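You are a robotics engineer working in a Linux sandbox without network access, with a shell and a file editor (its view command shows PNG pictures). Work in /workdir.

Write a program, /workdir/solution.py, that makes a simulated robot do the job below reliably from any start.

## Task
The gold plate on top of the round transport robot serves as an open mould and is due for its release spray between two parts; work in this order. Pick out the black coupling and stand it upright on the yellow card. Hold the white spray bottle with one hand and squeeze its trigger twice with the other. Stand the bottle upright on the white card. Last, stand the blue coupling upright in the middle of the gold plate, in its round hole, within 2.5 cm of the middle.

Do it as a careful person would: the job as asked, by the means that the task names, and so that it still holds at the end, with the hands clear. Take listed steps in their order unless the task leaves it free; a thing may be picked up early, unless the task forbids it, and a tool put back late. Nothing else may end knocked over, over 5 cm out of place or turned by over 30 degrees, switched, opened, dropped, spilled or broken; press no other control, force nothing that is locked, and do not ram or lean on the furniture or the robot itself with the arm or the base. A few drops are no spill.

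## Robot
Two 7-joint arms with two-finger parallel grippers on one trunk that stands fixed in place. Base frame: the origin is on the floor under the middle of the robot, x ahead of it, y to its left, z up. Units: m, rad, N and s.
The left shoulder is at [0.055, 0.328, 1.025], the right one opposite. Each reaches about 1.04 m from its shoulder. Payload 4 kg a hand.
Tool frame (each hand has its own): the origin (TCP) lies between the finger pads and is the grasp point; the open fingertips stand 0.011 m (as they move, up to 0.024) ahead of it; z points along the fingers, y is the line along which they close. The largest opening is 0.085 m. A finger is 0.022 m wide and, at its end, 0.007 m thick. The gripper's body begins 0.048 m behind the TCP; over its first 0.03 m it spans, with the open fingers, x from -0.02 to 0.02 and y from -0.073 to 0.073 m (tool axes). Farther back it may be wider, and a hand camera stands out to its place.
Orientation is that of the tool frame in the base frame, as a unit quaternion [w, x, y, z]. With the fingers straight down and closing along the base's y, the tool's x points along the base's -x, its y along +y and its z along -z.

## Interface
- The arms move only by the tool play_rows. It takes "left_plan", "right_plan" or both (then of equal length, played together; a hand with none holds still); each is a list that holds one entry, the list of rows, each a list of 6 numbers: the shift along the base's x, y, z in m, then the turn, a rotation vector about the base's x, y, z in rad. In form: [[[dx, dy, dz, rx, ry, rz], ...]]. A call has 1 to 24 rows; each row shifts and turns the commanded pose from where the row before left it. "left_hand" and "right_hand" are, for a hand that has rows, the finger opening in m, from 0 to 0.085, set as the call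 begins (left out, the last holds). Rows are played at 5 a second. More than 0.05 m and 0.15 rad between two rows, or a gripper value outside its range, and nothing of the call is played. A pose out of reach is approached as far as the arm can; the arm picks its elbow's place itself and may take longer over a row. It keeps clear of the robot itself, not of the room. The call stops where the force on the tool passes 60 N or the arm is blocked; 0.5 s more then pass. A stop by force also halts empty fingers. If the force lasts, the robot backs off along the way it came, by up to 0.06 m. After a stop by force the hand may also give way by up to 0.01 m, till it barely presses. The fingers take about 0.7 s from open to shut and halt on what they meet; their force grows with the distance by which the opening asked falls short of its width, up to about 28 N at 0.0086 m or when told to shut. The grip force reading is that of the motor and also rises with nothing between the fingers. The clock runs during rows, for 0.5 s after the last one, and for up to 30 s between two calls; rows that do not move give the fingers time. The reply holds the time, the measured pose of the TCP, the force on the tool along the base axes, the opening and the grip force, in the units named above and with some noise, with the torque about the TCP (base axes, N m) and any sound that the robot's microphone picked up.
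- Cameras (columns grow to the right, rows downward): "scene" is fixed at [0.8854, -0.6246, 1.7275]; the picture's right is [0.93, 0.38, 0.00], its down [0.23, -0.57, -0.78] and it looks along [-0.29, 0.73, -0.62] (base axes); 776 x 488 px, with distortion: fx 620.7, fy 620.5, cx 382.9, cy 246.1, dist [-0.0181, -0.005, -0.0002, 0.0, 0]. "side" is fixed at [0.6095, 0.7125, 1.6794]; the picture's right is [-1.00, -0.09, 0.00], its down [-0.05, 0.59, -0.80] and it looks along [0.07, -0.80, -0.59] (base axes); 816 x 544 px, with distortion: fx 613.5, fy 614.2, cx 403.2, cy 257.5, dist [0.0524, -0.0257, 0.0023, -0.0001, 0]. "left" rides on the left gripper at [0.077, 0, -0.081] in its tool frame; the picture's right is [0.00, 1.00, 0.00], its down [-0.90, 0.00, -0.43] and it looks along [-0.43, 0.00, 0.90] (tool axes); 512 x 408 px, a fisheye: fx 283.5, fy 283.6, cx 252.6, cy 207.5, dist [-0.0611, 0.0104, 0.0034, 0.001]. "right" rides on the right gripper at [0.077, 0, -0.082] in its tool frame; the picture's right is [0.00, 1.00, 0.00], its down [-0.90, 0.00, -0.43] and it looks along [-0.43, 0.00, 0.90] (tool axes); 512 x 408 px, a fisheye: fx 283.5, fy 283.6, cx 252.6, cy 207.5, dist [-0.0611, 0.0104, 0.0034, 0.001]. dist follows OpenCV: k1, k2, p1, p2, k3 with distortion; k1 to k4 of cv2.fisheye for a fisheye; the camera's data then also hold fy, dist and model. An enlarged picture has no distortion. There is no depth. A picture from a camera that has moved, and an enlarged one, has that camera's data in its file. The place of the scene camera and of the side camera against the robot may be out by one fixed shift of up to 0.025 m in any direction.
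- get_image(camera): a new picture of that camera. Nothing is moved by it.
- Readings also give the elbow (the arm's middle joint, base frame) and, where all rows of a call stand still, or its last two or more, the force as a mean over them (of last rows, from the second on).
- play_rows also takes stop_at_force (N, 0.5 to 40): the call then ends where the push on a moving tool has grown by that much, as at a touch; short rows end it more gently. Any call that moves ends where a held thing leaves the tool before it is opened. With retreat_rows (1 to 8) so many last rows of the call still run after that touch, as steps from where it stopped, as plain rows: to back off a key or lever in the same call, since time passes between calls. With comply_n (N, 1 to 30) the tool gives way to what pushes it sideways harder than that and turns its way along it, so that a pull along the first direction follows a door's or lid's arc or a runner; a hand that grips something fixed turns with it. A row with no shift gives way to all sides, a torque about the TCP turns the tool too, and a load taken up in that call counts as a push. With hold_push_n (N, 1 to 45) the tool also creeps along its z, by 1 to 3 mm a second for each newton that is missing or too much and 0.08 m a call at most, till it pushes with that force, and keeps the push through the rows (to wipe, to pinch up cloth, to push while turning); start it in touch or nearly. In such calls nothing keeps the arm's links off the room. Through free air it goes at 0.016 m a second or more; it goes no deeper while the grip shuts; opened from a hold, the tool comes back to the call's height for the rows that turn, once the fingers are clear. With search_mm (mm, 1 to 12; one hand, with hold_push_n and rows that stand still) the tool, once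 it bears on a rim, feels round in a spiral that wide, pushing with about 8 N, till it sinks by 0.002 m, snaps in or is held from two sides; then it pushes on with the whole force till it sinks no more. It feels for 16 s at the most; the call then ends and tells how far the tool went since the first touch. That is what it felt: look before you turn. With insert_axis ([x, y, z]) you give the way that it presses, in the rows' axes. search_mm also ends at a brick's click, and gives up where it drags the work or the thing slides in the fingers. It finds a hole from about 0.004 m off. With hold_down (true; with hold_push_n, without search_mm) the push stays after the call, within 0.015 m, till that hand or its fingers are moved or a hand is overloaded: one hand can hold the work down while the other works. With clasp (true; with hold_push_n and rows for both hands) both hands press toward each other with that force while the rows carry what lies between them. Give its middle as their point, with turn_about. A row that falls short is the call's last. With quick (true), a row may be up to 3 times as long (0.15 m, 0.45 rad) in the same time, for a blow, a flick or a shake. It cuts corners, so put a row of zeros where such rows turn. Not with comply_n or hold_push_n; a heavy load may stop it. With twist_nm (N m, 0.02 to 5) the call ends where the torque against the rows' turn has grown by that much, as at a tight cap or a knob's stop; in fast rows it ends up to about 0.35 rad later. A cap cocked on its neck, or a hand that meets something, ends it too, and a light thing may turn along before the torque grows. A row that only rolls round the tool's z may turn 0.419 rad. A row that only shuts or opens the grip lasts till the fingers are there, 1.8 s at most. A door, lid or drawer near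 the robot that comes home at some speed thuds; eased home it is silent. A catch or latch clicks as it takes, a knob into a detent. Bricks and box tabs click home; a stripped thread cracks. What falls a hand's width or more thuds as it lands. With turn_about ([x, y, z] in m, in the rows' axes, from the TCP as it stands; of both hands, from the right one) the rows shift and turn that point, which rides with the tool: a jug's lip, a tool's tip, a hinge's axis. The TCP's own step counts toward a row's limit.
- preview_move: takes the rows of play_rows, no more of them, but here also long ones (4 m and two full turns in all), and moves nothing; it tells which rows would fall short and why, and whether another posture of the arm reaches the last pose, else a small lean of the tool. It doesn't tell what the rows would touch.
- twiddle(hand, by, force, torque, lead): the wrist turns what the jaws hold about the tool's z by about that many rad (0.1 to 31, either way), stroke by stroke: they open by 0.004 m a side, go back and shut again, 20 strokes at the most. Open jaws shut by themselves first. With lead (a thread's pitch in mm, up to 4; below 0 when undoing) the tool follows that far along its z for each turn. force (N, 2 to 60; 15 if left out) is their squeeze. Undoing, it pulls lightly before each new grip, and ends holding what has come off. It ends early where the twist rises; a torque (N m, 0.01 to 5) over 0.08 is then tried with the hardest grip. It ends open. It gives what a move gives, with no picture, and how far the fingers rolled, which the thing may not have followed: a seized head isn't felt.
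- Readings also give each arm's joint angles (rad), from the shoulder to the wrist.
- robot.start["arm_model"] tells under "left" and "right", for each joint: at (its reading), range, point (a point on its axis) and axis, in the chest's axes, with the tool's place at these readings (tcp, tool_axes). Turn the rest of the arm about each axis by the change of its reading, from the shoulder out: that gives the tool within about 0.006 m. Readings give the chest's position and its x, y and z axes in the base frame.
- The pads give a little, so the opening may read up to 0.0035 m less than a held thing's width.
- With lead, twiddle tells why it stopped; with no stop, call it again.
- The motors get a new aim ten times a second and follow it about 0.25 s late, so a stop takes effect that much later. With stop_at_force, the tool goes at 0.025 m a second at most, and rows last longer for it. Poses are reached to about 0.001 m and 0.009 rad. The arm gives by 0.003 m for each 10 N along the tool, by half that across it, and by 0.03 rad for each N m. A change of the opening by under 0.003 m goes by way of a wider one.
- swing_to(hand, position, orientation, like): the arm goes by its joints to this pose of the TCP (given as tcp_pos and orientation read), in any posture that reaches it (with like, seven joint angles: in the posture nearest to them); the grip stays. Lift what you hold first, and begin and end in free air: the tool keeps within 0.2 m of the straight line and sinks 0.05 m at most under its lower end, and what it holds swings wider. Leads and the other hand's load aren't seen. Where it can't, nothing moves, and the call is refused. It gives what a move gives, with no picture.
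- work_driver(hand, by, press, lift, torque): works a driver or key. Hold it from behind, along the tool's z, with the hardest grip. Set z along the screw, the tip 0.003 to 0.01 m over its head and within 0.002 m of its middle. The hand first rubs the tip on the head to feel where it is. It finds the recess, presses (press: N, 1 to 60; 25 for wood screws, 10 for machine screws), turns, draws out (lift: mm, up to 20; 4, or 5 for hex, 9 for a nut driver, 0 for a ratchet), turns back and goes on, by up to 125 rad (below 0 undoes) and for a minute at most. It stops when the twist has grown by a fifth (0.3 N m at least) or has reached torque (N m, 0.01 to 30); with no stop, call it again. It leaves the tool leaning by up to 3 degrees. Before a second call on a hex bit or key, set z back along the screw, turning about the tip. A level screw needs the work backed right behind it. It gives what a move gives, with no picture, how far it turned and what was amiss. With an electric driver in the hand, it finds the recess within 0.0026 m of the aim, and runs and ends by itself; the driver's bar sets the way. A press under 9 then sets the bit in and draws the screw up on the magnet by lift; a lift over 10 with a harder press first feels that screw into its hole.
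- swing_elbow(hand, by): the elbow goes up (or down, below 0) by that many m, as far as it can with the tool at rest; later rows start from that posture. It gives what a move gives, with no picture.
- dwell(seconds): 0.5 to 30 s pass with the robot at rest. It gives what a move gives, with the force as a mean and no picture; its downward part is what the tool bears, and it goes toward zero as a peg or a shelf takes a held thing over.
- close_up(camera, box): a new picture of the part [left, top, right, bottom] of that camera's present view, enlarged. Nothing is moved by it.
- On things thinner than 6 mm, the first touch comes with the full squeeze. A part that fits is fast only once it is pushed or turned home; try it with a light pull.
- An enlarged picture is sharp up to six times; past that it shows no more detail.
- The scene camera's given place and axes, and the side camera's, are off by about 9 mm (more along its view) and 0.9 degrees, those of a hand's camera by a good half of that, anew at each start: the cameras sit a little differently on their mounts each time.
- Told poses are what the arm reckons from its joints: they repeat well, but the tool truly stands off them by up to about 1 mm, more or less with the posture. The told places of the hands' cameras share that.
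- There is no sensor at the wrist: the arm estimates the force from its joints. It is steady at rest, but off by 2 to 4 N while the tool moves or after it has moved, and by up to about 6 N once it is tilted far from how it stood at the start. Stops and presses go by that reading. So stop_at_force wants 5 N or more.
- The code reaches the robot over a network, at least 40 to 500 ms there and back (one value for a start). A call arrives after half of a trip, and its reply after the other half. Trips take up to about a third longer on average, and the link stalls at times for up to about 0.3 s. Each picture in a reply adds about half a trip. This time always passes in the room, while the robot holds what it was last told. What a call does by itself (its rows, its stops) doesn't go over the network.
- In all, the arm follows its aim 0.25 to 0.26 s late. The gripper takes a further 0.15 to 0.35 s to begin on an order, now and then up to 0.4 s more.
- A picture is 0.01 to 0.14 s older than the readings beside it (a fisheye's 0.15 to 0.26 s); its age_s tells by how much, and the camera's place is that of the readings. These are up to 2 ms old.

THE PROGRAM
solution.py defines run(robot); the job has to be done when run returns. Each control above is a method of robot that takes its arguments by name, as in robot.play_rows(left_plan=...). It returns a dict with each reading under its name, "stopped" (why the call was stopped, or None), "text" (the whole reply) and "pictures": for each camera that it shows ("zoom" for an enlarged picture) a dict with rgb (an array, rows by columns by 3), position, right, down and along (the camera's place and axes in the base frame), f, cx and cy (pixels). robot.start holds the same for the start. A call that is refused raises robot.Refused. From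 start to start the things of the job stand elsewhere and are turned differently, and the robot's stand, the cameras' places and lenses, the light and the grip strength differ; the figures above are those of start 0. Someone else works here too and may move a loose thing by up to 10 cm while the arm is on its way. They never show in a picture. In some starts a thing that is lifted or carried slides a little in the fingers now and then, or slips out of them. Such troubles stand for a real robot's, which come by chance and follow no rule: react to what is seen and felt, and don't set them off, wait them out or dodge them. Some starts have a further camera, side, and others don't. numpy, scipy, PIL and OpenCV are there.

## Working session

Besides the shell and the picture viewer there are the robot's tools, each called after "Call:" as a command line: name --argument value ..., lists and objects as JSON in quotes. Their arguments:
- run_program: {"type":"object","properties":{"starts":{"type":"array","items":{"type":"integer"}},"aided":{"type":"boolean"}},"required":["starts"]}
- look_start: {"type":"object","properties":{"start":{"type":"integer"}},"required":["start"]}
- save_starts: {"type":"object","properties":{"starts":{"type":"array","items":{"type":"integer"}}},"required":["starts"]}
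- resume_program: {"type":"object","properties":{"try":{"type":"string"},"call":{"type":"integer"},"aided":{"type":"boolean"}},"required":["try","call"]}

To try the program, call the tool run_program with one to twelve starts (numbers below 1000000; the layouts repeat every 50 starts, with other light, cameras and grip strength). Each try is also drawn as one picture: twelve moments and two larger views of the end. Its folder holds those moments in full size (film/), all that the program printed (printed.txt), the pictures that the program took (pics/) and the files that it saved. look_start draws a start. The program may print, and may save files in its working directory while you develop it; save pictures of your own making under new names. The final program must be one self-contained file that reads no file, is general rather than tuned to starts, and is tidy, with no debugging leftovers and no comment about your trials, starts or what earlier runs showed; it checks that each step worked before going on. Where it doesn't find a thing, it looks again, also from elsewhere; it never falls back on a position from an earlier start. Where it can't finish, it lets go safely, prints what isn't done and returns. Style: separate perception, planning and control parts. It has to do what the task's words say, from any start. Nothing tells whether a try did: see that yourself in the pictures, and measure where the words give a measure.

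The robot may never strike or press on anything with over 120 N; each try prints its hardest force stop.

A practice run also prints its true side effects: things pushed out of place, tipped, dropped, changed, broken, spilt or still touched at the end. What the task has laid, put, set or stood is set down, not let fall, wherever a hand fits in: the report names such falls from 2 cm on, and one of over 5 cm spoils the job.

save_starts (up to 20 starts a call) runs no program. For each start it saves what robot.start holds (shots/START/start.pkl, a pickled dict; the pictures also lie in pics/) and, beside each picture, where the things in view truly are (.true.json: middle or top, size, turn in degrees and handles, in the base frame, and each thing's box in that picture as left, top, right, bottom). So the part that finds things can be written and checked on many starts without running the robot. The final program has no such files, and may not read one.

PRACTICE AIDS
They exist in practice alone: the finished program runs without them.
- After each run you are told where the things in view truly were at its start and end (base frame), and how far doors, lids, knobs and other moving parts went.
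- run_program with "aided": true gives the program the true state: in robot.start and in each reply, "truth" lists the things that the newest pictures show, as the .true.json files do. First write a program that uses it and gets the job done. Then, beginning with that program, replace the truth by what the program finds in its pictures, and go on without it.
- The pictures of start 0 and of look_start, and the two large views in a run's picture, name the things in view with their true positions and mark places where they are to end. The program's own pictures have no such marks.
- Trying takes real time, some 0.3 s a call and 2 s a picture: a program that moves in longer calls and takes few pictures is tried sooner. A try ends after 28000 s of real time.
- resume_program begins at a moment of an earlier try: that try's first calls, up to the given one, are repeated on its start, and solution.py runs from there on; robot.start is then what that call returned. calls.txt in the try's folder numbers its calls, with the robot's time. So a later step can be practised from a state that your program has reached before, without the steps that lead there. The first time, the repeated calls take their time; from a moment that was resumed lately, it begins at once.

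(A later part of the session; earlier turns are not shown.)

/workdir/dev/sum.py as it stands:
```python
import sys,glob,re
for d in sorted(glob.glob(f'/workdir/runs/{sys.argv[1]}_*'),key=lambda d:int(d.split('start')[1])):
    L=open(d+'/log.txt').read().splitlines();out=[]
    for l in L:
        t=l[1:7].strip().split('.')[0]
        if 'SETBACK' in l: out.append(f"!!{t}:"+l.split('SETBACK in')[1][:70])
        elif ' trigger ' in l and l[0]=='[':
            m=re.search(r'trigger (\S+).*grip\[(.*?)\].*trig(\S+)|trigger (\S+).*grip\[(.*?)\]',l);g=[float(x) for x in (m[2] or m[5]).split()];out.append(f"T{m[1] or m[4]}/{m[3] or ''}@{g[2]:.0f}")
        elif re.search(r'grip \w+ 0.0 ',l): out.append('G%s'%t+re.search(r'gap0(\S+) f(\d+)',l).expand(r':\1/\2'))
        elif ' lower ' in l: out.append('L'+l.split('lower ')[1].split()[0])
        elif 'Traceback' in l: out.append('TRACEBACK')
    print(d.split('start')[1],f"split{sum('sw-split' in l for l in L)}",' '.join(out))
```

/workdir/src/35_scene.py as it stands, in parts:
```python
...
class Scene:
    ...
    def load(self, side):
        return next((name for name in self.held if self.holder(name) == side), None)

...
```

Call:
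run_program --starts '[0,5,3,14,23,27,8,22]' --aided true

```text
start 0: the program ran to its end; ended at 304 s after 167 calls; force stops 0; side effects: none; picture: runs/023_start0/film.png
truly, at the start (base frame, m): black coupling middle [0.764, 0.097, 1.075], turned 0.0 degrees; index card middle [0.48, 0.15, 1.041], turned -48.0 degrees; spray bottle middle [0.955, -0.002, 1.175], turned 68.0 degrees; spray bottle trigger middle [0.941, -0.036, 1.265], turned to -0.0 degrees (shut 0.0, open 20.0); index card middle [0.57, -0.173, 1.041], turned 174.0 degrees; blue coupling middle [0.567, 0.028, 1.067], turned -88.0 degrees; large tool plate middle [0.755, 0.1, 1.07], turned -20.0 degrees; load booking button middle [0.437, 0.326, 0.835], slid to -0.0 (shut 0.0, open 0.004); transport robot power switch middle [0.488, 0.377, 0.835], turned to 90.0 degrees (shut 0.0, open 90.0)
truly, at the end (base frame, m): black coupling middle [0.48, 0.149, 1.07], turned 21.0 degrees; index card middle [0.48, 0.15, 1.041], turned -48.0 degrees; spray bottle middle [0.566, -0.185, 1.177], turned 164.0 degrees; spray bottle trigger middle [0.601, -0.195, 1.267], turned to -0.0 degrees (shut 0.0, open 20.0); index card middle [0.57, -0.173, 1.041], turned 174.0 degrees; blue coupling middle [0.763, 0.095, 1.075], turned -58.0 degrees; large tool plate middle [0.755, 0.1, 1.07], turned -20.0 degrees
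truly, parts that move: spray bottle trigger turns from 0 (shut) to 20 (open) degrees: -0 at the start, -0 to 19.8 on the way, -0 at the end; load booking button slides from 0 (shut) to 4 (open) mm: -0 at the start, -0 to -0 on the way, -0 at the end; transport robot power switch turns from 0 (shut) to 90 (open) degrees: 90 at the start, 90 to 90 on the way, 90 at the end; transport robot stop button slides from 0 (shut) to 8 (open) mm: 0 at the start, 0 to 0 on the way, 0 at the end
undone [] regrasps 0 clicks 2 pics 62 cpu37

start 5: the program ran to its end; ended at 952 s after 555 calls; force stops 0; side effects: spray tipped; spray on the floor; spray was dropped, not set down; picture: runs/023_start5/film.png
truly, at the start (base frame, m): black coupling middle [0.724, 0.065, 1.075], turned -45.0 degrees; index card middle [0.477, 0.007, 1.041], turned 46.0 degrees; spray bottle middle [0.822, -0.195, 1.175], turned -52.0 degrees; spray bottle trigger middle [0.799, -0.166, 1.265], turned to -0.0 degrees (shut 0.0, open 20.0); index card middle [0.61, -0.081, 1.041], turned -43.0 degrees; blue coupling middle [0.742, 0.291, 1.067], turned -29.0 degrees; large tool plate middle [0.72, 0.074, 1.07], turned -65.0 degrees
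truly, at the end (base frame, m): black coupling middle [0.477, 0.008, 1.07], turned -58.0 degrees; index card middle [0.477, 0.007, 1.041], turned 46.0 degrees; spray bottle middle [0.391, -0.369, 0.028], turned 61.0 degrees; spray bottle trigger middle [0.452, -0.445, 0.028], turned to -0.0 degrees (shut 0.0, open 20.0); index card middle [0.61, -0.081, 1.041], turned -43.0 degrees; blue coupling middle [0.742, 0.291, 1.067], turned -29.0 degrees; large tool plate middle [0.72, 0.074, 1.07], turned -65.0 degrees
truly, parts that move: spray bottle trigger turns from 0 (shut) to 20 (open) degrees: -0 at the start, -0 to 19.6 on the way, -0 at the end; transport robot stop button slides from 0 (shut) to 8 (open) mm: 0 at the start, 0 to 0 on the way, 0 at the end
Setback: the right arm did not arrive: stopped (right hand): the arm was blocked (hand on something outside); the commanded pose is now the measured one.
Setback: the spray bottle does not stand as it should on the white card.
Setback: the spray bottle can't be found.
Setback: the spray bottle can't be found.
Setback: the spray bottle can't be found.
Setback: the spray bottle can't be found.
Setback: the spray bottle can't be found.
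undone ['stand the spray bottle on the white card', 'stand the blue coupling on the gold plate'] regrasps 6 clicks 2 pics 200 cpu94

start 3: the program ran to its end; ended at 60 s after 41 calls; force stops 0; side effects: coupling tipped; picture: runs/023_start3/film.png
truly, at the start (base frame, m): black coupling middle [0.788, 0.129, 1.075], turned -45.0 degrees; index card middle [0.509, 0.028, 1.041], turned -135.0 degrees; spray bottle middle [0.887, -0.084, 1.175], turned 118.0 degrees; spray bottle trigger middle [0.904, -0.116, 1.265], turned to -0.0 degrees (shut 0.0, open 20.0); index card middle [0.564, -0.187, 1.041], turned 51.0 degrees; blue coupling middle [0.552, 0.15, 1.067], turned -178.0 degrees; large tool plate middle [0.784, 0.137, 1.07], turned -65.0 degrees
truly, at the end (base frame, m): black coupling middle [0.789, 0.133, 1.07], turned -8.0 degrees; index card middle [0.509, 0.028, 1.041], turned -135.0 degrees; spray bottle middle [0.887, -0.084, 1.175], turned 118.0 degrees; spray bottle trigger middle [0.904, -0.116, 1.265], turned to -0.0 degrees (shut 0.0, open 20.0); index card middle [0.564, -0.187, 1.041], turned 51.0 degrees; blue coupling middle [0.552, 0.15, 1.067], turned -178.0 degrees; large tool plate middle [0.784, 0.137, 1.07], turned -65.0 degrees
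truly, parts that move: spray bottle trigger turns from 0 (shut) to 20 (open) degrees: -0 at the start, -0 to -0 on the way, -0 at the end; transport robot power switch turns from 0 (shut) to 90 (open) degrees: 90 at the start, 90 to 90 on the way, 90 at the end
Setback: the black coupling slipped out of the fingers.
Setback: no hand can get at the black coupling.
Setback: no hand can get at the black coupling.
Setback: no hand can get at the black coupling.
Setback: no hand can get at the black coupling.
Setback: no hand can get at the black coupling.
undone ['stand the black coupling on the yellow card', 'squeeze the trigger twice', 'stand the spray bottle on the white card', 'stand the blue coupling on the gold plate'] regrasps 0 clicks 0 pics 21 cpu14

start 14: the program ran to its end; ended at 391 s after 219 calls; force stops 0; side effects: none; picture: runs/023_start14/film.png
truly, at the start (base frame, m): black coupling middle [0.586, 0.047, 1.075], turned 0.0 degrees; index card middle [0.389, -0.04, 1.041], turned 90.0 degrees; spray bottle middle [0.919, -0.062, 1.175], turned -73.0 degrees; spray bottle trigger middle [0.909, -0.027, 1.265], turned to -0.0 degrees (shut 0.0, open 20.0); index card middle [0.543, -0.2, 1.041], turned 142.0 degrees; blue coupling middle [0.48, 0.227, 1.067], turned -86.0 degrees; large tool plate middle [0.577, 0.05, 1.07], turned -20.0 degrees; load booking button middle [0.387, 0.276, 0.835], slid to -0.0 (shut 0.0, open 0.004); transport robot power switch middle [0.438, 0.327, 0.835], turned to 90.0 degrees (shut 0.0, open 90.0)
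truly, at the end (base frame, m): black coupling middle [0.389, -0.04, 1.07], turned 0.0 degrees; index card middle [0.389, -0.04, 1.041], turned 90.0 degrees; spray bottle middle [0.544, -0.206, 1.177], turned 139.0 degrees; spray bottle trigger middle [0.571, -0.23, 1.267], turned to -0.0 degrees (shut 0.0, open 20.0); index card middle [0.543, -0.2, 1.041], turned 142.0 degrees; blue coupling middle [0.587, 0.046, 1.075], turned -134.0 degrees; large tool plate middle [0.577, 0.05, 1.07], turned -20.0 degrees
truly, parts that move: spray bottle trigger turns from 0 (shut) to 20 (open) degrees: -0 at the start, -0 to 20 on the way, -0 at the end; load booking button slides from 0 (shut) to 4 (open) mm: -0 at the start, -0 to -0 on the way, -0 at the end; transport robot power switch turns from 0 (shut) to 90 (open) degrees: 90 at the start, 90 to 90 on the way, 90 at the end; transport robot stop button slides from 0 (shut) to 8 (open) mm: 0 at the start, 0 to 0 on the way, 0 at the end
undone [] regrasps 1 clicks 2 pics 82 cpu42

start 23: the program ran to its end; ended at 735 s after 426 calls; force stops 0; side effects: none; picture: runs/023_start23/film.png
truly, at the start (base frame, m): black coupling middle [0.718, 0.056, 1.075], turned -45.0 degrees; index card middle [0.418, 0.016, 1.041], turned 92.0 degrees; spray bottle middle [0.755, -0.156, 1.175], turned -137.0 degrees; spray bottle trigger middle [0.782, -0.131, 1.265], turned to -0.0 degrees (shut 0.0, open 20.0); index card middle [0.584, -0.112, 1.041], turned 164.0 degrees; blue coupling middle [0.617, 0.3, 1.067], turned -142.0 degrees; large tool plate middle [0.714, 0.064, 1.07], turned -65.0 degrees; load booking button middle [0.681, 0.417, 0.835], slid to -0.0 (shut 0.0, open 0.004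)
truly, at the end (base frame, m): black coupling middle [0.417, 0.017, 1.07], turned -69.0 degrees; index card middle [0.418, 0.016, 1.041], turned 92.0 degrees; spray bottle middle [0.583, -0.124, 1.177], turned 148.0 degrees; spray bottle trigger middle [0.614, -0.144, 1.267], turned to -0.0 degrees (shut 0.0, open 20.0); index card middle [0.584, -0.112, 1.041], turned 164.0 degrees; blue coupling middle [0.717, 0.053, 1.075], turned 150.0 degrees; large tool plate middle [0.714, 0.064, 1.07], turned -65.0 degrees
truly, parts that move: spray bottle trigger turns from 0 (shut) to 20 (open) degrees: -0 at the start, -0 to 20 on the way, -0 at the end; load booking button slides from 0 (shut) to 4 (open) mm: -0 at the start, -0 to -0 on the way, -0 at the end; transport robot stop button slides from 0 (shut) to 8 (open) mm: 0 at the start, 0 to 0 on the way, 0 at the end; transport robot power switch turns from 0 (shut) to 90 (open) degrees: 90 at the start, 90 to 90 on the way, 90 at the end
Setback: the left arm did not arrive: stopped (left hand): the held thing left the tool; the commanded pose is now the measured one.
Setback: the blue coupling slipped out of the fingers.
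Setback: the fingers missed the blue coupling.
Setback: the blue coupling slipped out of the fingers.
Setback: the blue coupling does not stand as it should on the gold plate.
Setback: no hand can get at the blue coupling.
undone ['stand the spray bottle on the white card', 'stand the blue coupling on the gold plate'] regrasps 5 clicks 2 pics 168 cpu205

start 27: the program ran to its end; ended at 441 s after 234 calls; force stops 0; side effects: spray tipped; spray was dropped, not set down; picture: runs/023_start27/film.png
truly, at the start (base frame, m): black coupling middle [0.647, 0.127, 1.075], turned -45.0 degrees; index card middle [0.435, 0.053, 1.041], turned 48.0 degrees; spray bottle middle [0.672, -0.203, 1.175], turned -139.0 degrees; spray bottle trigger middle [0.7, -0.179, 1.265], turned to -0.0 degrees (shut 0.0, open 20.0); index card middle [0.525, -0.083, 1.041], turned 89.0 degrees; blue coupling middle [0.718, 0.296, 1.067], turned -110.0 degrees; large tool plate middle [0.643, 0.135, 1.07], turned -65.0 degrees
truly, at the end (base frame, m): black coupling middle [0.433, 0.053, 1.07], turned -64.0 degrees; index card middle [0.435, 0.053, 1.041], turned 48.0 degrees; spray bottle middle [0.039, 0.218, 0.072], turned -115.0 degrees; spray bottle trigger middle [-0.028, 0.289, 0.07], turned to -0.0 degrees (shut 0.0, open 20.0); index card middle [0.525, -0.083, 1.041], turned 89.0 degrees; blue coupling middle [0.718, 0.296, 1.067], turned -110.0 degrees; large tool plate middle [0.643, 0.135, 1.07], turned -65.0 degrees
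truly, parts that move: spray bottle trigger turns from 0 (shut) to 20 (open) degrees: -0 at the start, -0 to -0 on the way, -0 at the end; transport robot stop button slides from 0 (shut) to 8 (open) mm: 0 at the start, 0 to 0 on the way, 0 at the end
Setback: the spray bottle can't be found.
Setback: the spray bottle can't be found.
Setback: the spray bottle can't be found.
Setback: the spray bottle can't be found.
Setback: the spray bottle can't be found.
Setback: the spray bottle can't be found.
undone ['squeeze the trigger twice', 'stand the spray bottle on the white card', 'stand the blue coupling on the gold plate'] regrasps 1 clicks 0 pics 88 cpu48

start 8: the program ran to its end; ended at 445 s after 284 calls; force stops 0; side effects: none; picture: runs/023_start8/film.png
truly, at the start (base frame, m): black coupling middle [0.703, 0.071, 1.075], turned -45.0 degrees; index card middle [0.424, 0.117, 1.041], turned 76.0 degrees; spray bottle middle [0.672, -0.237, 1.175], turned 93.0 degrees; spray bottle trigger middle [0.674, -0.274, 1.265], turned to -0.0 degrees (shut 0.0, open 20.0); index card middle [0.567, -0.112, 1.041], turned -93.0 degrees; blue coupling middle [0.653, 0.291, 1.067], turned 120.0 degrees; large tool plate middle [0.699, 0.079, 1.07], turned -65.0 degrees
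truly, at the end (base frame, m): black coupling middle [0.423, 0.117, 1.07], turned -41.0 degrees; index card middle [0.424, 0.117, 1.041], turned 76.0 degrees; spray bottle middle [0.567, -0.111, 1.177], turned -114.0 degrees; spray bottle trigger middle [0.582, -0.077, 1.267], turned to -0.0 degrees (shut 0.0, open 20.0); index card middle [0.567, -0.112, 1.041], turned -93.0 degrees; blue coupling middle [0.699, 0.073, 1.075], turned 136.0 degrees; large tool plate middle [0.699, 0.079, 1.07], turned -65.0 degrees
truly, parts that move: spray bottle trigger turns from 0 (shut) to 20 (open) degrees: -0 at the start, -0 to 20 on the way, -0 at the end
Setback: the black coupling slipped out of the fingers.
undone [] regrasps 2 clicks 2 pics 108 cpu61

start 22: the program ran to its end; ended at 69 s after 41 calls; force stops 0; side effects: coupling tipped; picture: runs/023_start22/film.png
truly, at the start (base frame, m): black coupling middle [0.761, 0.013, 1.075], turned -45.0 degrees; index card middle [0.565, 0.127, 1.041], turned -118.0 degrees; spray bottle middle [0.76, -0.251, 1.175], turned -74.0 degrees; spray bottle trigger middle [0.75, -0.215, 1.265], turned to -0.0 degrees (shut 0.0, open 20.0); index card middle [0.604, -0.195, 1.041], turned -141.0 degrees; blue coupling middle [0.672, 0.216, 1.067], turned -38.0 degrees; large tool plate middle [0.757, 0.021, 1.07], turned -65.0 degrees
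truly, at the end (base frame, m): black coupling middle [0.758, 0.014, 1.07], turned -66.0 degrees; index card middle [0.565, 0.127, 1.041], turned -118.0 degrees; spray bottle middle [0.76, -0.251, 1.175], turned -74.0 degrees; spray bottle trigger middle [0.75, -0.215, 1.265], turned to -0.0 degrees (shut 0.0, open 20.0); index card middle [0.604, -0.195, 1.041], turned -141.0 degrees; blue coupling middle [0.672, 0.216, 1.067], turned -38.0 degrees; large tool plate middle [0.757, 0.021, 1.07], turned -65.0 degrees
truly, parts that move: spray bottle trigger turns from 0 (shut) to 20 (open) degrees: -0 at the start, -0 to -0 on the way, -0 at the end; transport robot stop button slides from 0 (shut) to 8 (open) mm: 0 at the start, 0 to 0 on the way, 0 at the end
Setback: the black coupling slipped out of the fingers.
Setback: no hand can get at the black coupling.
Setback: no hand can get at the black coupling.
Setback: no hand can get at the black coupling.
Setback: no hand can get at the black coupling.
Setback: no hand can get at the black coupling.
undone ['stand the black coupling on the yellow card', 'squeeze the trigger twice', 'stand the spray bottle on the white card', 'stand the blue coupling on the gold plate'] regrasps 0 clicks 0 pics 21 cpu15
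```

```bash
cd /workdir && python3 dev/sum.py 023
```

```text
0 split0 G50:.0293/28 L0.7 G97:.0308/28 L-0.8 G162:.0308/27 T0/-0.0@192 T14/14.4@193 T19/19.7@193 T-2/-0.0@193 T13/14.8@193 T20/19.6@193 T-1/-0.0@193 L0.3 G279:.0297/27 L0.1
3 split0 G38:.0288/38 !!39: check_loads the black coupling slipped out of the fingers !!48: pick no hand can get at the black coupling !!52: pick no hand can get at the black coupling !!54: pick no hand can get at the black coupling !!57: pick no hand can get at the black coupling !!59: pick no hand can get at the black coupling
5 split12 G37:.0297/20 L0.6 G97:.0304/20 L-0.5 G163:.0304/21 L-0.7 G212:.0304/20 T0/-0.0@197 L-1.9 !!290: swing the right arm did not arrive: stopped (right hand): the arm was G324:.0308/20 T-2/-0.0@199 L-2.3 G402:.0304/20 T0/-0.0@198 L-2.0 G483:.0308/21 T-2/-0.0@198 L-0.5 G548:.0308/20 T-2/-0.0@195 L-2.0 G629:.0308/21 T-1/-0.0@192 T13/13.7@193 T19/18.5@193 T-1/-0.0@193 T12/14.0@193 T20/19.5@194 T-1/-0.0@194 L1.7 !!707: place the spray bottle does not stand as it should on the white card !!762: locate the spray bottle can't be found !!810: locate the spray bottle can't be found !!858: locate the spray bottle can't be found !!905: locate the spray bottle can't be found !!951: locate the spray bottle can't be found
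8 split0 G38:.0293/34 !!39: check_loads the black coupling slipped out of the fingers G69:.0296/33 L0.7 G114:.0308/34 T-2/-0.0@195 L0.8 G177:.0308/33 T0/-0.0@197 L-0.6 G242:.0308/33 T1/-0.0@192 T14/13.4@192 T20/18.5@192 T1/-0.0@192 T15/14.5@192 T18/18.2@192 T20/20.0@192 T0/-0.0@192 L0.1 G345:.0293/33 L1.0 G396:.0316/33 L-1.0
14 split0 G39:.0293/28 L0.7 G83:.0304/29 L-1.0 G142:.0304/29 T0/-0.0@193 T11/12.9@194 T19/18.2@194 T-2/-0.0@194 L-2.0 G255:.0308/29 T-1/-0.0@191 T12/13.3@191 T17/18.2@192 T18/20.0@192 T20/20.0@192 T-3/-0.0@193 L-0.9 G365:.0295/28 L-0.5
22 split0 G44:.0287/25 !!45: check_loads the black coupling slipped out of the fingers !!55: pick no hand can get at the black coupling !!59: pick no hand can get at the black coupling !!62: pick no hand can get at the black coupling !!65: pick no hand can get at the black coupling !!68: pick no hand can get at the black coupling
23 split2 G44:.0293/25 L0.8 G87:.0305/26 L-2.6 G133:.0305/26 L-2.0 G180:.0305/25 L-1.5 G225:.0307/26 L-2.5 G271:.0305/25 T0/-0.0@195 L-0.9 G343:.0307/25 T-1/-0.0@192 T15/15.6@192 T20/19.4@193 T-3/-0.0@193 T11/14.2@193 T18/19.6@193 T18/20.0@193 T17/20.0@193 T-4/-0.0@193 L-0.5 G448:.0295/25 !!453: swing the left arm did not arrive: stopped (left hand): the held thin G539:.03/25 !!543: check_loads the blue coupling slipped out of the fingers G582:.0/20 !!585: grasp the fingers missed the blue coupling G616:.0295/25 !!619: check_loads the blue coupling slipped out of the fingers G657:.03/25 L1.2 G707:.0295/25 L-1.7 !!730: place the blue coupling does not stand as it should on the gold plate !!734: pick no hand can get at the blue coupling
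27 split0 G39:.0296/25 L0.8 G84:.0303/25 T-1/-0.0@197 L-0.2 !!194: locate the spray bottle can't be found !!243: locate the spray bottle can't be found !!291: locate the spray bottle can't be found !!340: locate the spray bottle can't be found !!390: locate the spray bottle can't be found !!440: locate the spray bottle can't be found
```

```bash
cd /workdir && grep -v '^      ' runs/023_start27/log.txt | cut -c1-190 | awk -F'[][]' '$2>108 && $2<150'; grep -A1 -E 'look#(9|10|11|12) ' runs/023_start27/log.txt | grep bottle; echo; grep -v '^      ' runs/023_start5/log.txt | cut -c1-190 | awk -F'[][]' '($2>262 && $2<296) || ($2>684 && $2<708)'; grep -A1 -E 'look#' runs/023_start5/log.txt | grep -B1 'bottle' | awk -F'[][]' '/look/{t=$2} /bottle/&&((t>262&&t<300)||(t>684&&t<708))'
```

```text
[ 109.0] trigger -1 pics[22, 23] grip[  0.6   6.7 196.9] clicks0 e+0,-3,-2 ax4 lean31/32 trig-0.0 F-1.6
[ 109.0] route right [[0.35, -0.34, 1.43]] 0.0s
[ 112.9]   sw right [ 0.35 -0.34  1.43] gap0.0851 f0.1 F[-1.6, 0.4, -2.0] q[-0.3 -0.3  0.4  1.2 -0.8  1.8  1. ]   dq0.03
[ 115.9]   at left [0.288 0.136 1.268] gap0.0296 f25.8 F[-2.3, 0.3, -5.4] q[ 1.3 -0.5  1.3  2.2  2.1 -1.4 -1.3]  
[ 115.9] route left [[0.29, 0.14, 1.41], [0.42, 0.08, 1.46], [0.47, 0.21, 1.26]] 1.0s
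[ 119.3]   sw left [0.287 0.135 1.408] gap0.0296 f25.8 F[-1.6, 0.3, -5.7] q[ 0.8 -0.3  0.9  1.8  1.8 -1.7 -1.6]   dq0.03
[ 122.5]   sw left [0.417 0.079 1.465] gap0.0292 f25.2 F[-2.8, -0.6, -4.9] q[-0.1  0.1  0.   1.4  1.6 -1.7 -1.8]   dq0.03
[ 125.4]   sw left [0.472 0.209 1.262] gap0.0292 f26.2 F[-2.0, -0.9, -5.9] q[-1.   0.4 -0.8  1.7  1.9 -1.5 -1.2]   dq0.03
[ 126.5] look#10 pics[24, 25, 26] 1.1s missing[]
[ 126.5] route left [[0.47, 0.21, 1.26]] 0.0s
[ 129.0]   at left [0.472 0.207 1.263] gap0.0292 f25.5 F[-1.6, 0.8, -7.4] q[-1.   0.5 -0.8  1.7  2.  -1.6 -1.2]  
[ 129.0]   sw left [0.472 0.207 1.263] gap0.0292 f25.5 F[-1.6, 0.8, -7.4] q[-1.   0.5 -0.8  1.7  2.  -1.6 -1.2]   dq0.02
[ 131.7] lower -0.2 [0.472 0.206 1.239] gap0.0292 f25.9 F[-2.1, 0.3, -1.7] q[-1.   0.5 -0.8  1.7  2.  -1.5 -1.1] stop:stopped in row 11 (left hand): the force on the tool changed by as much 
[ 132.9] grip left 0.04 [0.471 0.206 1.239] gap0.0396 f0.1 F[-4.8, 1.1, 3.5] q[-1.   0.5 -0.8  1.7  2.  -1.5 -1.1]  
[ 133.6]   at left [0.472 0.206 1.229] gap0.0403 f1.0 F[-5.2, 0.5, 5.3] q[-1.   0.5 -0.8  1.8  2.  -1.5 -1.1]  
[ 135.7]   at left [0.462 0.286 1.231] gap0.04 f0.1 F[-2.9, -1.0, 0.7] q[-1.1  0.5 -0.7  1.7  2.1 -1.7 -1.1]  
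[ 135.7] route left [[0.35, 0.34, 1.43]] 0.1s
[ 139.6]   sw left [0.35 0.34 1.43] gap0.04 f0.1 F[-3.2, 1.0, 0.2] q[-0.3 -0.3  0.4  1.2  2.3 -1.8 -2.1]  : thud, thud dq0.02
[ 140.7] look#11 pics[27, 28, 29, 30] 2.1s missing['spray bottle']
[ 140.7] route left [[0.6, 0.34, 1.42], [0.45, 0.08, 1.38]] 0.1s
[ 148.4]   sw left [0.599 0.34  1.42 ] gap0.04 f0.0 F[-1.6, -0.3, 1.2] q[-0.9 -0.3 -0.6  1.8  1.3 -0.3 -1.5]   dq0.11
[ 140.7] look#11 pics[27, 28, 29, 30] 2.1s missing['spray bottle']
[ 155.0] look#12 pics[31, 32] 0.6s missing['spray bottle']

[ 263.4]   at right [0.51  0.064 1.233] gap0.0405 f0.0 F[1.3, -1.8, -1.0] q[ 0.3  0.2 -0.   2.   1.2 -1.  -0.9]  
[ 263.4] route right [[0.24, -0.06, 1.4], [0.35, -0.34, 1.43]] 0.1s
[ 266.9]   sw-split right [0.438 0.054 1.402] gap0.0405 f0.0 F[2.3, -0.3, -0.8] q[ 0.7 -0.2 -0.   1.8  0.7 -0.1 -0.7]   dq0.04
[ 269.0]   sw-split right [0.35  0.005 1.425] gap0.0405 f0.0 F[2.1, 0.4, -0.9] q[ 1.  -0.4 -0.   1.8  0.6  0.4 -0.6]   dq0.01
[ 271.1]   sw-split right [ 0.244 -0.064  1.402] gap0.0405 f0.1 F[2.1, -0.4, -1.3] q[ 1.2 -0.6 -0.   1.7  0.3  0.8 -0.4]   dq0.02
[ 271.1]   sw-split right [ 0.244 -0.064  1.402] gap0.0405 f0.1 F[2.1, -0.4, -1.3] q[ 1.2 -0.6 -0.   1.7  0.3  0.8 -0.4]   dq0.02
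[ 271.1]   sw right [ 0.244 -0.064  1.402] gap0.0405 f0.1 F[2.1, -0.4, -1.3] q[ 1.2 -0.6 -0.   1.7  0.3  0.8 -0.4]   dq0.02
[ 275.3]   sw right [ 0.35 -0.34  1.43] gap0.0405 f0.0 F[0.5, 1.3, -1.0] q[ 0.2 -0.4  0.6  1.2 -0.6  1.6  0.8]   dq0.01
[ 276.4] look#19 pics[53, 54, 55, 56] 1.5s missing[]
[ 276.4] pick spray bottle right [0.533 0.135 1.229] h59 dip-0 x1.0 grip[ -0.  -4. 189.] c0.6 | park - 0.1s
[ 279.7] grip right 0.043 [ 0.35 -0.34  1.43] gap0.0431 f0.0 F[1.1, 1.5, -1.3] q[ 0.2 -0.4  0.6  1.2 -0.6  1.6  0.8]  
[ 279.7] route right [[0.49, 0.07, 1.51], [0.49, 0.07, 1.23]] 0.3s
[ 282.3]   sw-split right [ 0.458 -0.117  1.495] gap0.0431 f0.0 F[1.1, -2.0, -0.6] q[ 0.4 -0.2  0.3  1.3 -0.9  1.1  1. ]   dq0.04
[ 283.9]   sw-split right [ 0.478 -0.017  1.511] gap0.0431 f0.0 F[1.0, -1.3, -1.0] q[ 0.5 -0.1  0.2  1.3 -1.1  0.9  1.1]   dq0.07
[ 285.3]   sw-split right [0.492 0.066 1.509] gap0.0431 f0.0 F[1.8, -3.3, 0.9] q[ 0.6 -0.   0.1  1.4 -1.3  0.6  1.2]   dq0.12
[ 285.3]   sw-split right [0.492 0.066 1.509] gap0.0431 f0.0 F[1.8, -3.3, 0.9] q[ 0.6 -0.   0.1  1.4 -1.3  0.6  1.2]   dq0.12
[ 285.3]   sw right [0.492 0.066 1.509] gap0.0431 f0.0 F[1.8, -3.3, 0.9] q[ 0.6 -0.   0.1  1.4 -1.3  0.6  1.2]   dq0.12
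[ 290.3] !! SETBACK in swing the right arm did not arrive: stopped (right hand): the arm was blocked (hand on something outside); the commanded pose is now the measured one
[ 290.3] route right [[0.52, 0.11, 1.39], [0.34, -0.08, 1.44], [0.35, -0.34, 1.43]] 0.3s
[ 292.0]   sw right [0.524 0.107 1.388] gap0.0431 f0.1 F[0.8, -1.9, -2.2] q[-0.2  0.2 -1.   1.7  0.5 -0.4 -0.3]   dq0.01
[ 685.4]   sw left [0.35 0.34 1.43] gap0.0851 f0.0 F[-0.9, -1.6, -4.0] q[-0.3 -0.3  0.4  1.2 -0.8  1.8  1. ]   dq0.03
[ 688.2]   at right [0.366 0.061 1.266] gap0.0304 f20.3 F[0.2, -1.4, -8.1] q[ 0.3  0.1  0.   1.9  1.6 -1.3 -1.3]  
[ 688.2] route right [[0.54, 0.07, 1.33], [0.61, -0.09, 1.26]] 0.2s
[ 690.2]   sw right [0.539 0.07  1.333] gap0.0304 f21.0 F[0.4, -1.2, -10.1] q[ 0.3  0.2  0.   1.5  1.6 -1.  -1.6]   dq0.05
[ 692.1]   sw right [ 0.605 -0.09   1.26 ] gap0.0297 f21.3 F[2.0, 0.2, -8.0] q[-0.   0.2 -0.   1.8  1.4 -0.9 -1.2]   dq0.01
[ 693.1] look#55 pics[144, 145, 146] 0.8s missing[]
[ 693.1] route right [[0.61, -0.09, 1.26]] 0.0s
[ 695.5]   sw right [ 0.605 -0.09   1.264] gap0.0297 f20.4 F[1.2, -1.3, -9.4] q[-0.   0.2  0.   1.8  1.5 -0.9 -1.3]   dq0.01
[ 698.3] lower 1.7 [ 0.605 -0.09   1.241] gap0.0297 f20.8 F[2.8, 0.5, -5.2] q[-0.   0.2  0.   1.8  1.5 -0.9 -1.2] stop:stopped in row 11 (right hand): the force on the tool changed by as muc
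[ 699.6] grip right 0.04 [ 0.605 -0.09   1.242] gap0.04 f0.1 F[0.8, 0.5, -0.9] q[-0.   0.2  0.   1.8  1.5 -0.9 -1.2]  
[ 700.3]   at right [ 0.605 -0.09   1.23 ] gap0.0405 f0.7 F[1.2, 0.4, 1.9] q[-0.   0.2  0.   1.8  1.5 -0.9 -1.2]  
[ 702.4]   at right [ 0.559 -0.154  1.244] gap0.04 f0.0 F[1.9, -0.8, -9.3] q[-0.1  0.1  0.1  1.9  1.6 -1.1 -1.2]  
[ 702.4] route right [[0.35, -0.34, 1.43]] 0.2s
[ 706.1]   sw right [ 0.35 -0.34  1.43] gap0.04 f0.0 F[1.6, 0.3, -1.6] q[-0.3 -0.3  0.4  1.2  2.3 -1.8 -2.1]  : thud, thud
[ 707.2] look#56 pics[147, 148, 149, 150] 2.4s missing['spray bottle']
[ 707.2] !! SETBACK in place the spray bottle does not stand as it should on the white card
[ 707.2] look#56 pics[147, 148, 149, 150] 2.4s missing['spray bottle']
```

```bash
cd /workdir && awk '$2>126 && $2<141' runs/023_start27/calls.txt; cat dev/t_rel.py; python3 -c "
import json;d=json.load(open('/workdir/runs/023_start27/pics/000_scene.json'));print({k:d[k] for k in d if k!='rgb'})" | cut -c1-500; ls runs/023_start27/pics | head -9
```

```text
67 126.5 s dwell
68 126.6 s close_up
69 126.7 s close_up
70 126.8 s close_up
71 129.0 s play_rows
72 131.7 s play_rows
73 132.9 s play_rows
74 133.6 s play_rows
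75 135.7 s play_rows
76 139.6 s swing_to
77 140.7 s dwell
78 140.8 s close_up
79 140.9 s close_up
def run(robot):
    a=Arms(robot)
    def rep(tag):
        r=robot.close_up(camera='scene',box=[330,120,530,320])
        b=[(t['centre'],t['yaw'],t['tilt']) for t in r['truth'] if t['name']=='spray bottle']
        r=a.reading;T=a.tool('left');print(tag,T[:3,3].round(3),r['left_force'],r['left_finger_gap'],r['stopped'],b)
    a.grip('left',.043);T0=a.tool('left');print(bearing(T0[:3,2])/DEG);rep('open')
    for up in (.009,.016):
        a.move('left',raised(T0,up),GENTLE);rep(f'up{up}')
        robot.close_up(camera='left',box=[130,150,380,400])
        for k in range(2):
            a.move('left',backed(a.tool('left'),.02),GENTLE);rep('back')
        robot.close_up(camera='left',box=[130,150,380,400])
        a.move('left',backed(T0,.04),GENTLE);a.move('left',T0,GENTLE)
{'position': [1.0963, 0.1199, 1.7963], 'right': [-0.1919, 0.9814, 0.0], 'down': [0.7256, 0.1419, -0.6733], 'along': [-0.6608, -0.1292, -0.7394], 'f': 505.1, 'cx': 382.9, 'cy': 246.1, 'fy': 504.9, 'dist': [-0.0181, -0.005, -0.0002, 0.0, 0], 'model': 'radial', 'age_s': 0.023}
000_left.json
000_left.png
000_right.json
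000_right.png
000_scene.json
000_scene.png
000_side.json
000_side.png
008_zoom.json
```

```bash
cd /workdir && wc -l src/*.py && cat src/60_job.py
```

```text
  121 src/10_geometry.py
  236 src/20_models.py
  102 src/25_kinematics.py
  296 src/30_perception.py
  213 src/35_scene.py
  350 src/40_planning.py
  115 src/50_control.py
  378 src/60_job.py
 1811 total
# ======================================================================================
# The job
# ======================================================================================

class Job:
    """The steps of the job; each one checks its result and is tried again after a setback."""

    STROKES = 2
    ATTEMPTS = 10
    REGRASPS = 10

    def __init__(self, robot):
        self.arms = Arms(robot)
        self.eyes = Eyes(robot, self.arms)
        self.scene = Scene(self.arms)
        self.planner = Planner(self.scene, self.arms)
        self.strokes = 0
        self.regrasps = 0
        self.set_down_things = set()

    # ---- looking ---------------------------------------------------------------------

    def look(self, centre=None, radius=0.1, lookout=None):
        """Update the scene from the hands that stand high, and from close views of a ball."""
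        self.arms.wait(0.5)
        self.check_loads()
        wide = [side for side in SIDES if side == lookout or self.is_home(side)]
        for side in wide:
            self.eyes.calibrate(side)
        views = self.eyes.views(wide, centre, radius)
        self.scene.update(views)
        return views

    def inspect(self, name, lookout=None):
        """Look closely at a thing that has been seen before."""
        middle = BOTTLE_HEAD if name == BOTTLE else SHAPES[name].centre
        centre = apply(self.scene.poses()[name], middle)
        views = self.look(centre, max(0.085, SHAPES[name].radius * (name != BOTTLE) + 0.02), lookout)
        if name in COUPLINGS and name in self.scene.resting and name not in self.scene.missing:
            self.scene.examine(name, views)

    def locate(self, *names):
        """Look for all that is missing, from elsewhere too; the named things have to be found."""
        for side, lookout in LOOKOUTS:
            if self.scene.missing and not self.scene.load(side):
                with suppress(Setback):
                    self.travel(side, lookout)
                    self.look(lookout=side)
                self.withdraw(side)
        for name in self.scene.missing.intersection(names):
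            raise Setback(f"the {name} can't be found")

    # ---- moving ----------------------------------------------------------------------

    def is_home(self, side):
        return close_to(self.arms.tool(side), HUBS[side], 0.02, 5 * DEG)

    def check_loads(self):
        for name, (side, _) in self.scene.held.items():
            if not self.arms.is_gripping(side):
                raise Setback(f"the {name} slipped out of the fingers")

    def travel(self, side, target, **wishes):
        """Follow a route to the target; it is planned anew where the arm takes another posture."""
        for _ in range(4):
            stops = self.planner.route(side, target, **wishes)
            for stop in stops:
                self.arms.swing(side, stop.tool, stop.joints)
                self.check_loads()
                if stop is stops[-1]:
                    return
                if np.abs(self.arms.joints(side) - stop.joints).max() > 0.3:
                    break
        raise Setback(f"the {side} arm does not keep to its way")

    def withdraw(self, side):
        if not self.is_home(side):
            self.travel(side, HUBS[side], anyhow=True)

    def approach(self, name, stance, target):
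        """Travel to a pose near the stance, and arrive in a posture that suits both.

        With the wrist bent up, a hand can turn the bottle either way and keep it upright.
        """
        self.attempt_stance(stance, lambda: self.travel(stance.hold.side, target, onward=[stance.tool],
                                                        wrist_up=name == BOTTLE))

    def attempt_stance(self, stance, move):
        """Make a move that serves a stance; if it fails, other stances are preferred from then on."""
        try:
            move()
        except Setback:
            if all(self.arms.is_gripping(side) for side, _ in self.scene.held.values()):
                self.planner.failed.append((stance.hold.side, stance.tool))
            raise

    # ---- taking up and setting down --------------------------------------------------

    def grasp(self, name, purpose):
        """Take up a resting thing; the result is None, or a pose in which to park it first."""
        side = None
        for _ in range(5):
            pick, parking = self.planner.pick(name, purpose())
            standoff = backed(pick.tool, STANDOFF)
            if side == pick.hold.side and close_to(self.arms.tool(side), standoff, 0.04, 30 * DEG):
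                break
            if side not in (None, pick.hold.side):
                self.withdraw(side)
            side = pick.hold.side
            self.arms.grip(side, pick.hold.opening)
            self.approach(name, pick, standoff)
            self.inspect(name)
            if name in self.scene.missing:
                raise Setback(f"the {name} is no longer where it was")
        else:
            raise Setback(f"the {name} does not stay put")
        self.approach(name, pick, standoff)
        self.attempt_stance(pick, lambda: self.close_in(name, pick))
        self.scene.take(side, name)
        self.set_down_things.discard(name)
        self.lift(name)
        return parking and parking.pose

    def close_in(self, name, pick):
        side, standoff = pick.hold.side, backed(pick.tool, STANDOFF)
        try:
            self.arms.go(side, pick.tool, GENTLE, stop_at_force=12)
            self.arms.grip(side, 0.0)
            if not self.arms.is_gripping(side):
                raise Setback(f"the fingers missed the {name}")
        except Setback:
            self.arms.grip(side, pick.hold.opening)
            self.arms.move(side, standoff, GENTLE)
            raise

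    def clearing(self, pose):
        """How far a thing at this pose is raised to be clear of what it rests on or in."""
        in_plate = np.linalg.norm(pose[:2, 3] - self.scene.resting[PLATE][:2, 3]) < HOLE_RADIUS
        return HOVER + in_plate * (PLATE_HEIGHT - HOLE_FLOOR)

    def lift(self, name):
        lifted = self.planner.lifting(name, self.clearing(self.scene.poses()[name]))
        self.arms.go(self.scene.holder(name), lifted, GENTLE)
        self.check_loads()

    def present_hold(self, name):
        side, in_hand = self.scene.held[name]
        return Hold(side, invert(in_hand), holds_for(name)[0].opening, 0)

    def set_down(self, name, purpose):
        """Set the held thing down in the stance that suits the purpose best, and back off."""
        side, watched = self.scene.holder(name), None
        for _ in range(5):
            put = purpose()(self.present_hold(name))
            if put is None:
                raise Setback(f"no room to set the {name} down")
            hover = raised(put.tool, self.clearing(put.pose))
            self.approach(name, put, hover)
            if watched is not None and np.linalg.norm(put.pose[:3, 3] - watched) < 0.02:
                break
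            watched = put.pose[:3, 3]
            if name == BOTTLE:
                self.inspect(name)
            else:
                self.look(watched + (0, 0, 0.03), 0.12)
        else:
            raise Setback(f"the place for the {name} does not stay put")
        height = self.arms.lower(side, put.tool)
        self.check_loads()
        if height > 0.014:
            self.arms.move(side, hover, GENTLE)
            raise Setback(f"the {name} came to bear too high")
        self.release(name, put)
        self.withdraw(side)
        self.inspect(name)

    def release(self, name, put):
        """Let go and back off; on the bottle, first get well below the head, where nothing catches."""
        side = put.hold.side
        self.arms.grip(side, BOTTLE_RELEASE if name == BOTTLE else put.hold.opening)
        self.scene.leave(name, put.pose)
        self.set_down_things.add(name)
        clear = self.arms.tool(side)
        if name == BOTTLE:
            clear[2, 3] = put.pose[2, 3] + NECK_HEIGHT
            self.arms.go(side, clear, GENTLE)
        self.arms.go(side, backed(clear, STANDOFF), GENTLE)

    def park(self, name, pose):
        def there(hold):
            return self.planner.stance(name, hold, equivalents(name, pose))

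        self.set_down(name, lambda: there)
        self.locate(name)

    def put_aside(self, name, purpose=None):
        """Stand the held thing on a free spot, if possible one from which it suits the purpose."""
        held = [Stance(0, self.present_hold(name), None, None)]
        useful = purpose and self.planner.useful_holds(name, purpose())
        plan = useful and self.planner.parking(name, held, useful) or self.planner.parking(name, held)
        if plan is None and name in COUPLINGS:
            plan = self.planner.parking(name, held, rest=LYING)
        if plan is None:
            raise Setback(f"no free spot for the {name}")
        self.park(name, plan[1].pose)

    def fetch(self, name, purpose):
        """End with the thing in a hand, in a hold that suits the purpose.

        A purpose gives, for the scene as it is, a function from a hold to a stance or None.
        """
        for _ in range(5):
            if name not in self.scene.held:
                parking = self.grasp(name, purpose)
                if parking is not None:
                    self.park(name, parking)
            elif purpose()(self.present_hold(name)) is None:
                self.put_aside(name, purpose)
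            if name in self.scene.held:
                return
        raise Setback(f"no useful hold on the {name} was reached")

    # ---- the steps -------------------------------------------------------------------

    def get_ready(self):
        for side in SIDES:
            tool = self.arms.tool(side)
            self.arms.move(side, raised(tool, max(TOP_Z + 0.19 - tool[2, 3], 0)), BRISK,
                           **{side + "_hand": FULL_OPENING})
            self.arms.swing(side, HUBS[side], HUB_JOINTS)
        self.look()
        self.locate(*SHAPES)

    def is_placed(self, name, support):
        return name in self.set_down_things and self.scene.stands_on(name, support)

    def place(self, name, support):
        def purpose():
            if support in self.scene.missing:
                raise Setback(f"the {support} is no longer where it was")
            return self.planner.seating(name, support)

        self.locate(name, support)
        if not self.is_placed(name, support):
            self.fetch(name, purpose)
            self.set_down(name, purpose)
        if not self.is_placed(name, support):
            raise Setback(f"the {name} does not stand as it should on the {support}")

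    def spray(self):
        def purpose():
            return self.planner.aiming

        self.locate(BOTTLE, PLATE)
        while self.strokes < self.STROKES:
            self.fetch(BOTTLE, purpose)
            self.inspect(BOTTLE)
            if not self.needs_regrasp():
                self.aim_and_squeeze()
            if self.strokes < self.STROKES:
                self.regrasps += 1
                self.put_aside(BOTTLE, purpose)

    def needs_regrasp(self):
        """Whether the bottle has slid down so far that a holding finger is behind its trigger."""
        height = self.present_hold(BOTTLE).grip[2, 3]
        return height > NECK_HEIGHT + 0.0045 and self.regrasps < self.REGRASPS

    def aim_and_squeeze(self):
        """Point the bottle at the plate and squeeze, for as long as the hold stays good."""
        aim = self.planner.aiming(self.present_hold(BOTTLE))
        if aim is None:
            raise Setback("the bottle can't be aimed at the plate")
        side, helper = aim.hold.side, OTHER[aim.hold.side]
        grip = trigger_grip(aim.hold.grip)
        self.approach(BOTTLE, aim, self.planner.untilted(aim.tool, aim.pose))
        self.attempt_stance(aim, lambda: self.arms.go(side, aim.tool, GENTLE))
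        self.look()
        if np.linalg.norm(aim.pose[:3, 1] @ (self.scene.resting[PLATE] - aim.pose)[:3, 3]) > 0.035:
            raise Setback("the plate is no longer where it was")
        self.arms.grip(helper, FULL_OPENING)
        self.attempt_stance(aim, lambda: self.travel(helper, backed(aim.pose @ grip, TRIGGER_STANDOFF),
                                                     onward=[aim.pose @ grip]))
        self.watch_trigger()
        if not self.needs_regrasp():
            self.arms.go(helper, backed(self.scene.poses()[BOTTLE] @ grip, 0.05), STEADY)
            try:
                while self.strokes < self.STROKES and not self.needs_regrasp():
                    self.squeeze(helper, self.scene.poses()[BOTTLE] @ grip)
            finally:
                self.arms.move(helper, backed(self.arms.tool(helper), TRIGGER_STANDOFF), GENTLE)
        self.withdraw(helper)
        self.arms.go(side, self.planner.untilted(self.arms.tool(side), self.scene.poses()[BOTTLE]),
                     GENTLE)

    def watch_trigger(self):
        self.arms.wait(0.5)
        self.check_loads()
        head = apply(self.scene.poses()[BOTTLE], BOTTLE_HEAD)
        return self.scene.trigger_angle(self.eyes.views([], head, 0.085))

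    def squeeze(self, side, ready):
        """One stroke: the pad pulls the trigger home from the ready pose and lets it return."""
        forward = self.scene.poses()[BOTTLE][:3, 0]
        self.arms.go(side, ready, GENTLE, stop_at_force=10)
        clicks, rest, pull, angle = self.arms.clicks, self.arms.force(side), 0.023, 0
        try:
            for _ in range(4):
                self.arms.move(side, nudged(self.arms.tool(side), -pull * forward), CREEPING)
                angle = self.watch_trigger()
                if angle > 18.5 * DEG or (self.arms.force(side) - rest) @ forward > 12:
                    break
                pull = min(0.001 + 0.037 * (20 * DEG - angle), 0.005)
        finally:
            taken = self.arms.clicks > clicks or angle > 14 * DEG
            self.strokes += taken
            for _ in range(2):
                self.arms.move(side, nudged(ready, 0.004 * forward), GENTLE)
        if not taken:
            raise Setback("the trigger did not go in")
        if self.watch_trigger() > 6 * DEG:
            raise Setback("the trigger did not return")

    # ---- the whole -------------------------------------------------------------------

    def recover(self):
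        """Get the empty hands clear and see how things stand."""
        for name, (side, _) in list(self.scene.held.items()):
            if not self.arms.is_gripping(side):
                self.scene.lose(name)
                self.arms.move(side, raised(backed(self.arms.tool(side), 0.03), 0.04), STEADY)
        for side in SIDES:
            if not self.scene.load(side):
                self.withdraw(side)
        doubtful = [name for name in COUPLINGS if name in self.scene.missing]
        self.look()
        for name in doubtful:
            self.locate(name)
            self.inspect(name)

    def achieve(self, step):
        """Whether the step could be done."""
        for attempt in range(self.ATTEMPTS):
            try:
                if attempt:
                    self.recover()
                step()
                return True
            except Setback as setback:
                print(f"Setback: {setback}.")
        return False

    def let_go(self):
        for name in list(self.scene.held):
            self.put_aside(name)
        for side in SIDES:
            self.withdraw(side)

    def work(self):
        """Do the steps in their order; the result lists those that are not done."""
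        def placing(name, support):
            return (f"stand the {name} on the {support}", lambda: self.place(name, support),
                    lambda: self.is_placed(name, support))

        steps = [placing(BLACK, YELLOW),
                 ("squeeze the trigger twice", self.spray, lambda: self.strokes >= self.STROKES),
                 placing(BOTTLE, WHITE), placing(BLUE, PLATE)]
        going = self.achieve(self.get_ready)
        for _, step, is_done in steps * 2:
            if going and not is_done():
                going = self.achieve(step)
        self.achieve(self.let_go)
        return [label for label, _, is_done in steps if not is_done()]


def run(robot):
    undone = Job(robot).work()
    print("Not done: " + "; ".join(undone) + "." if undone else "The job is done.")
```

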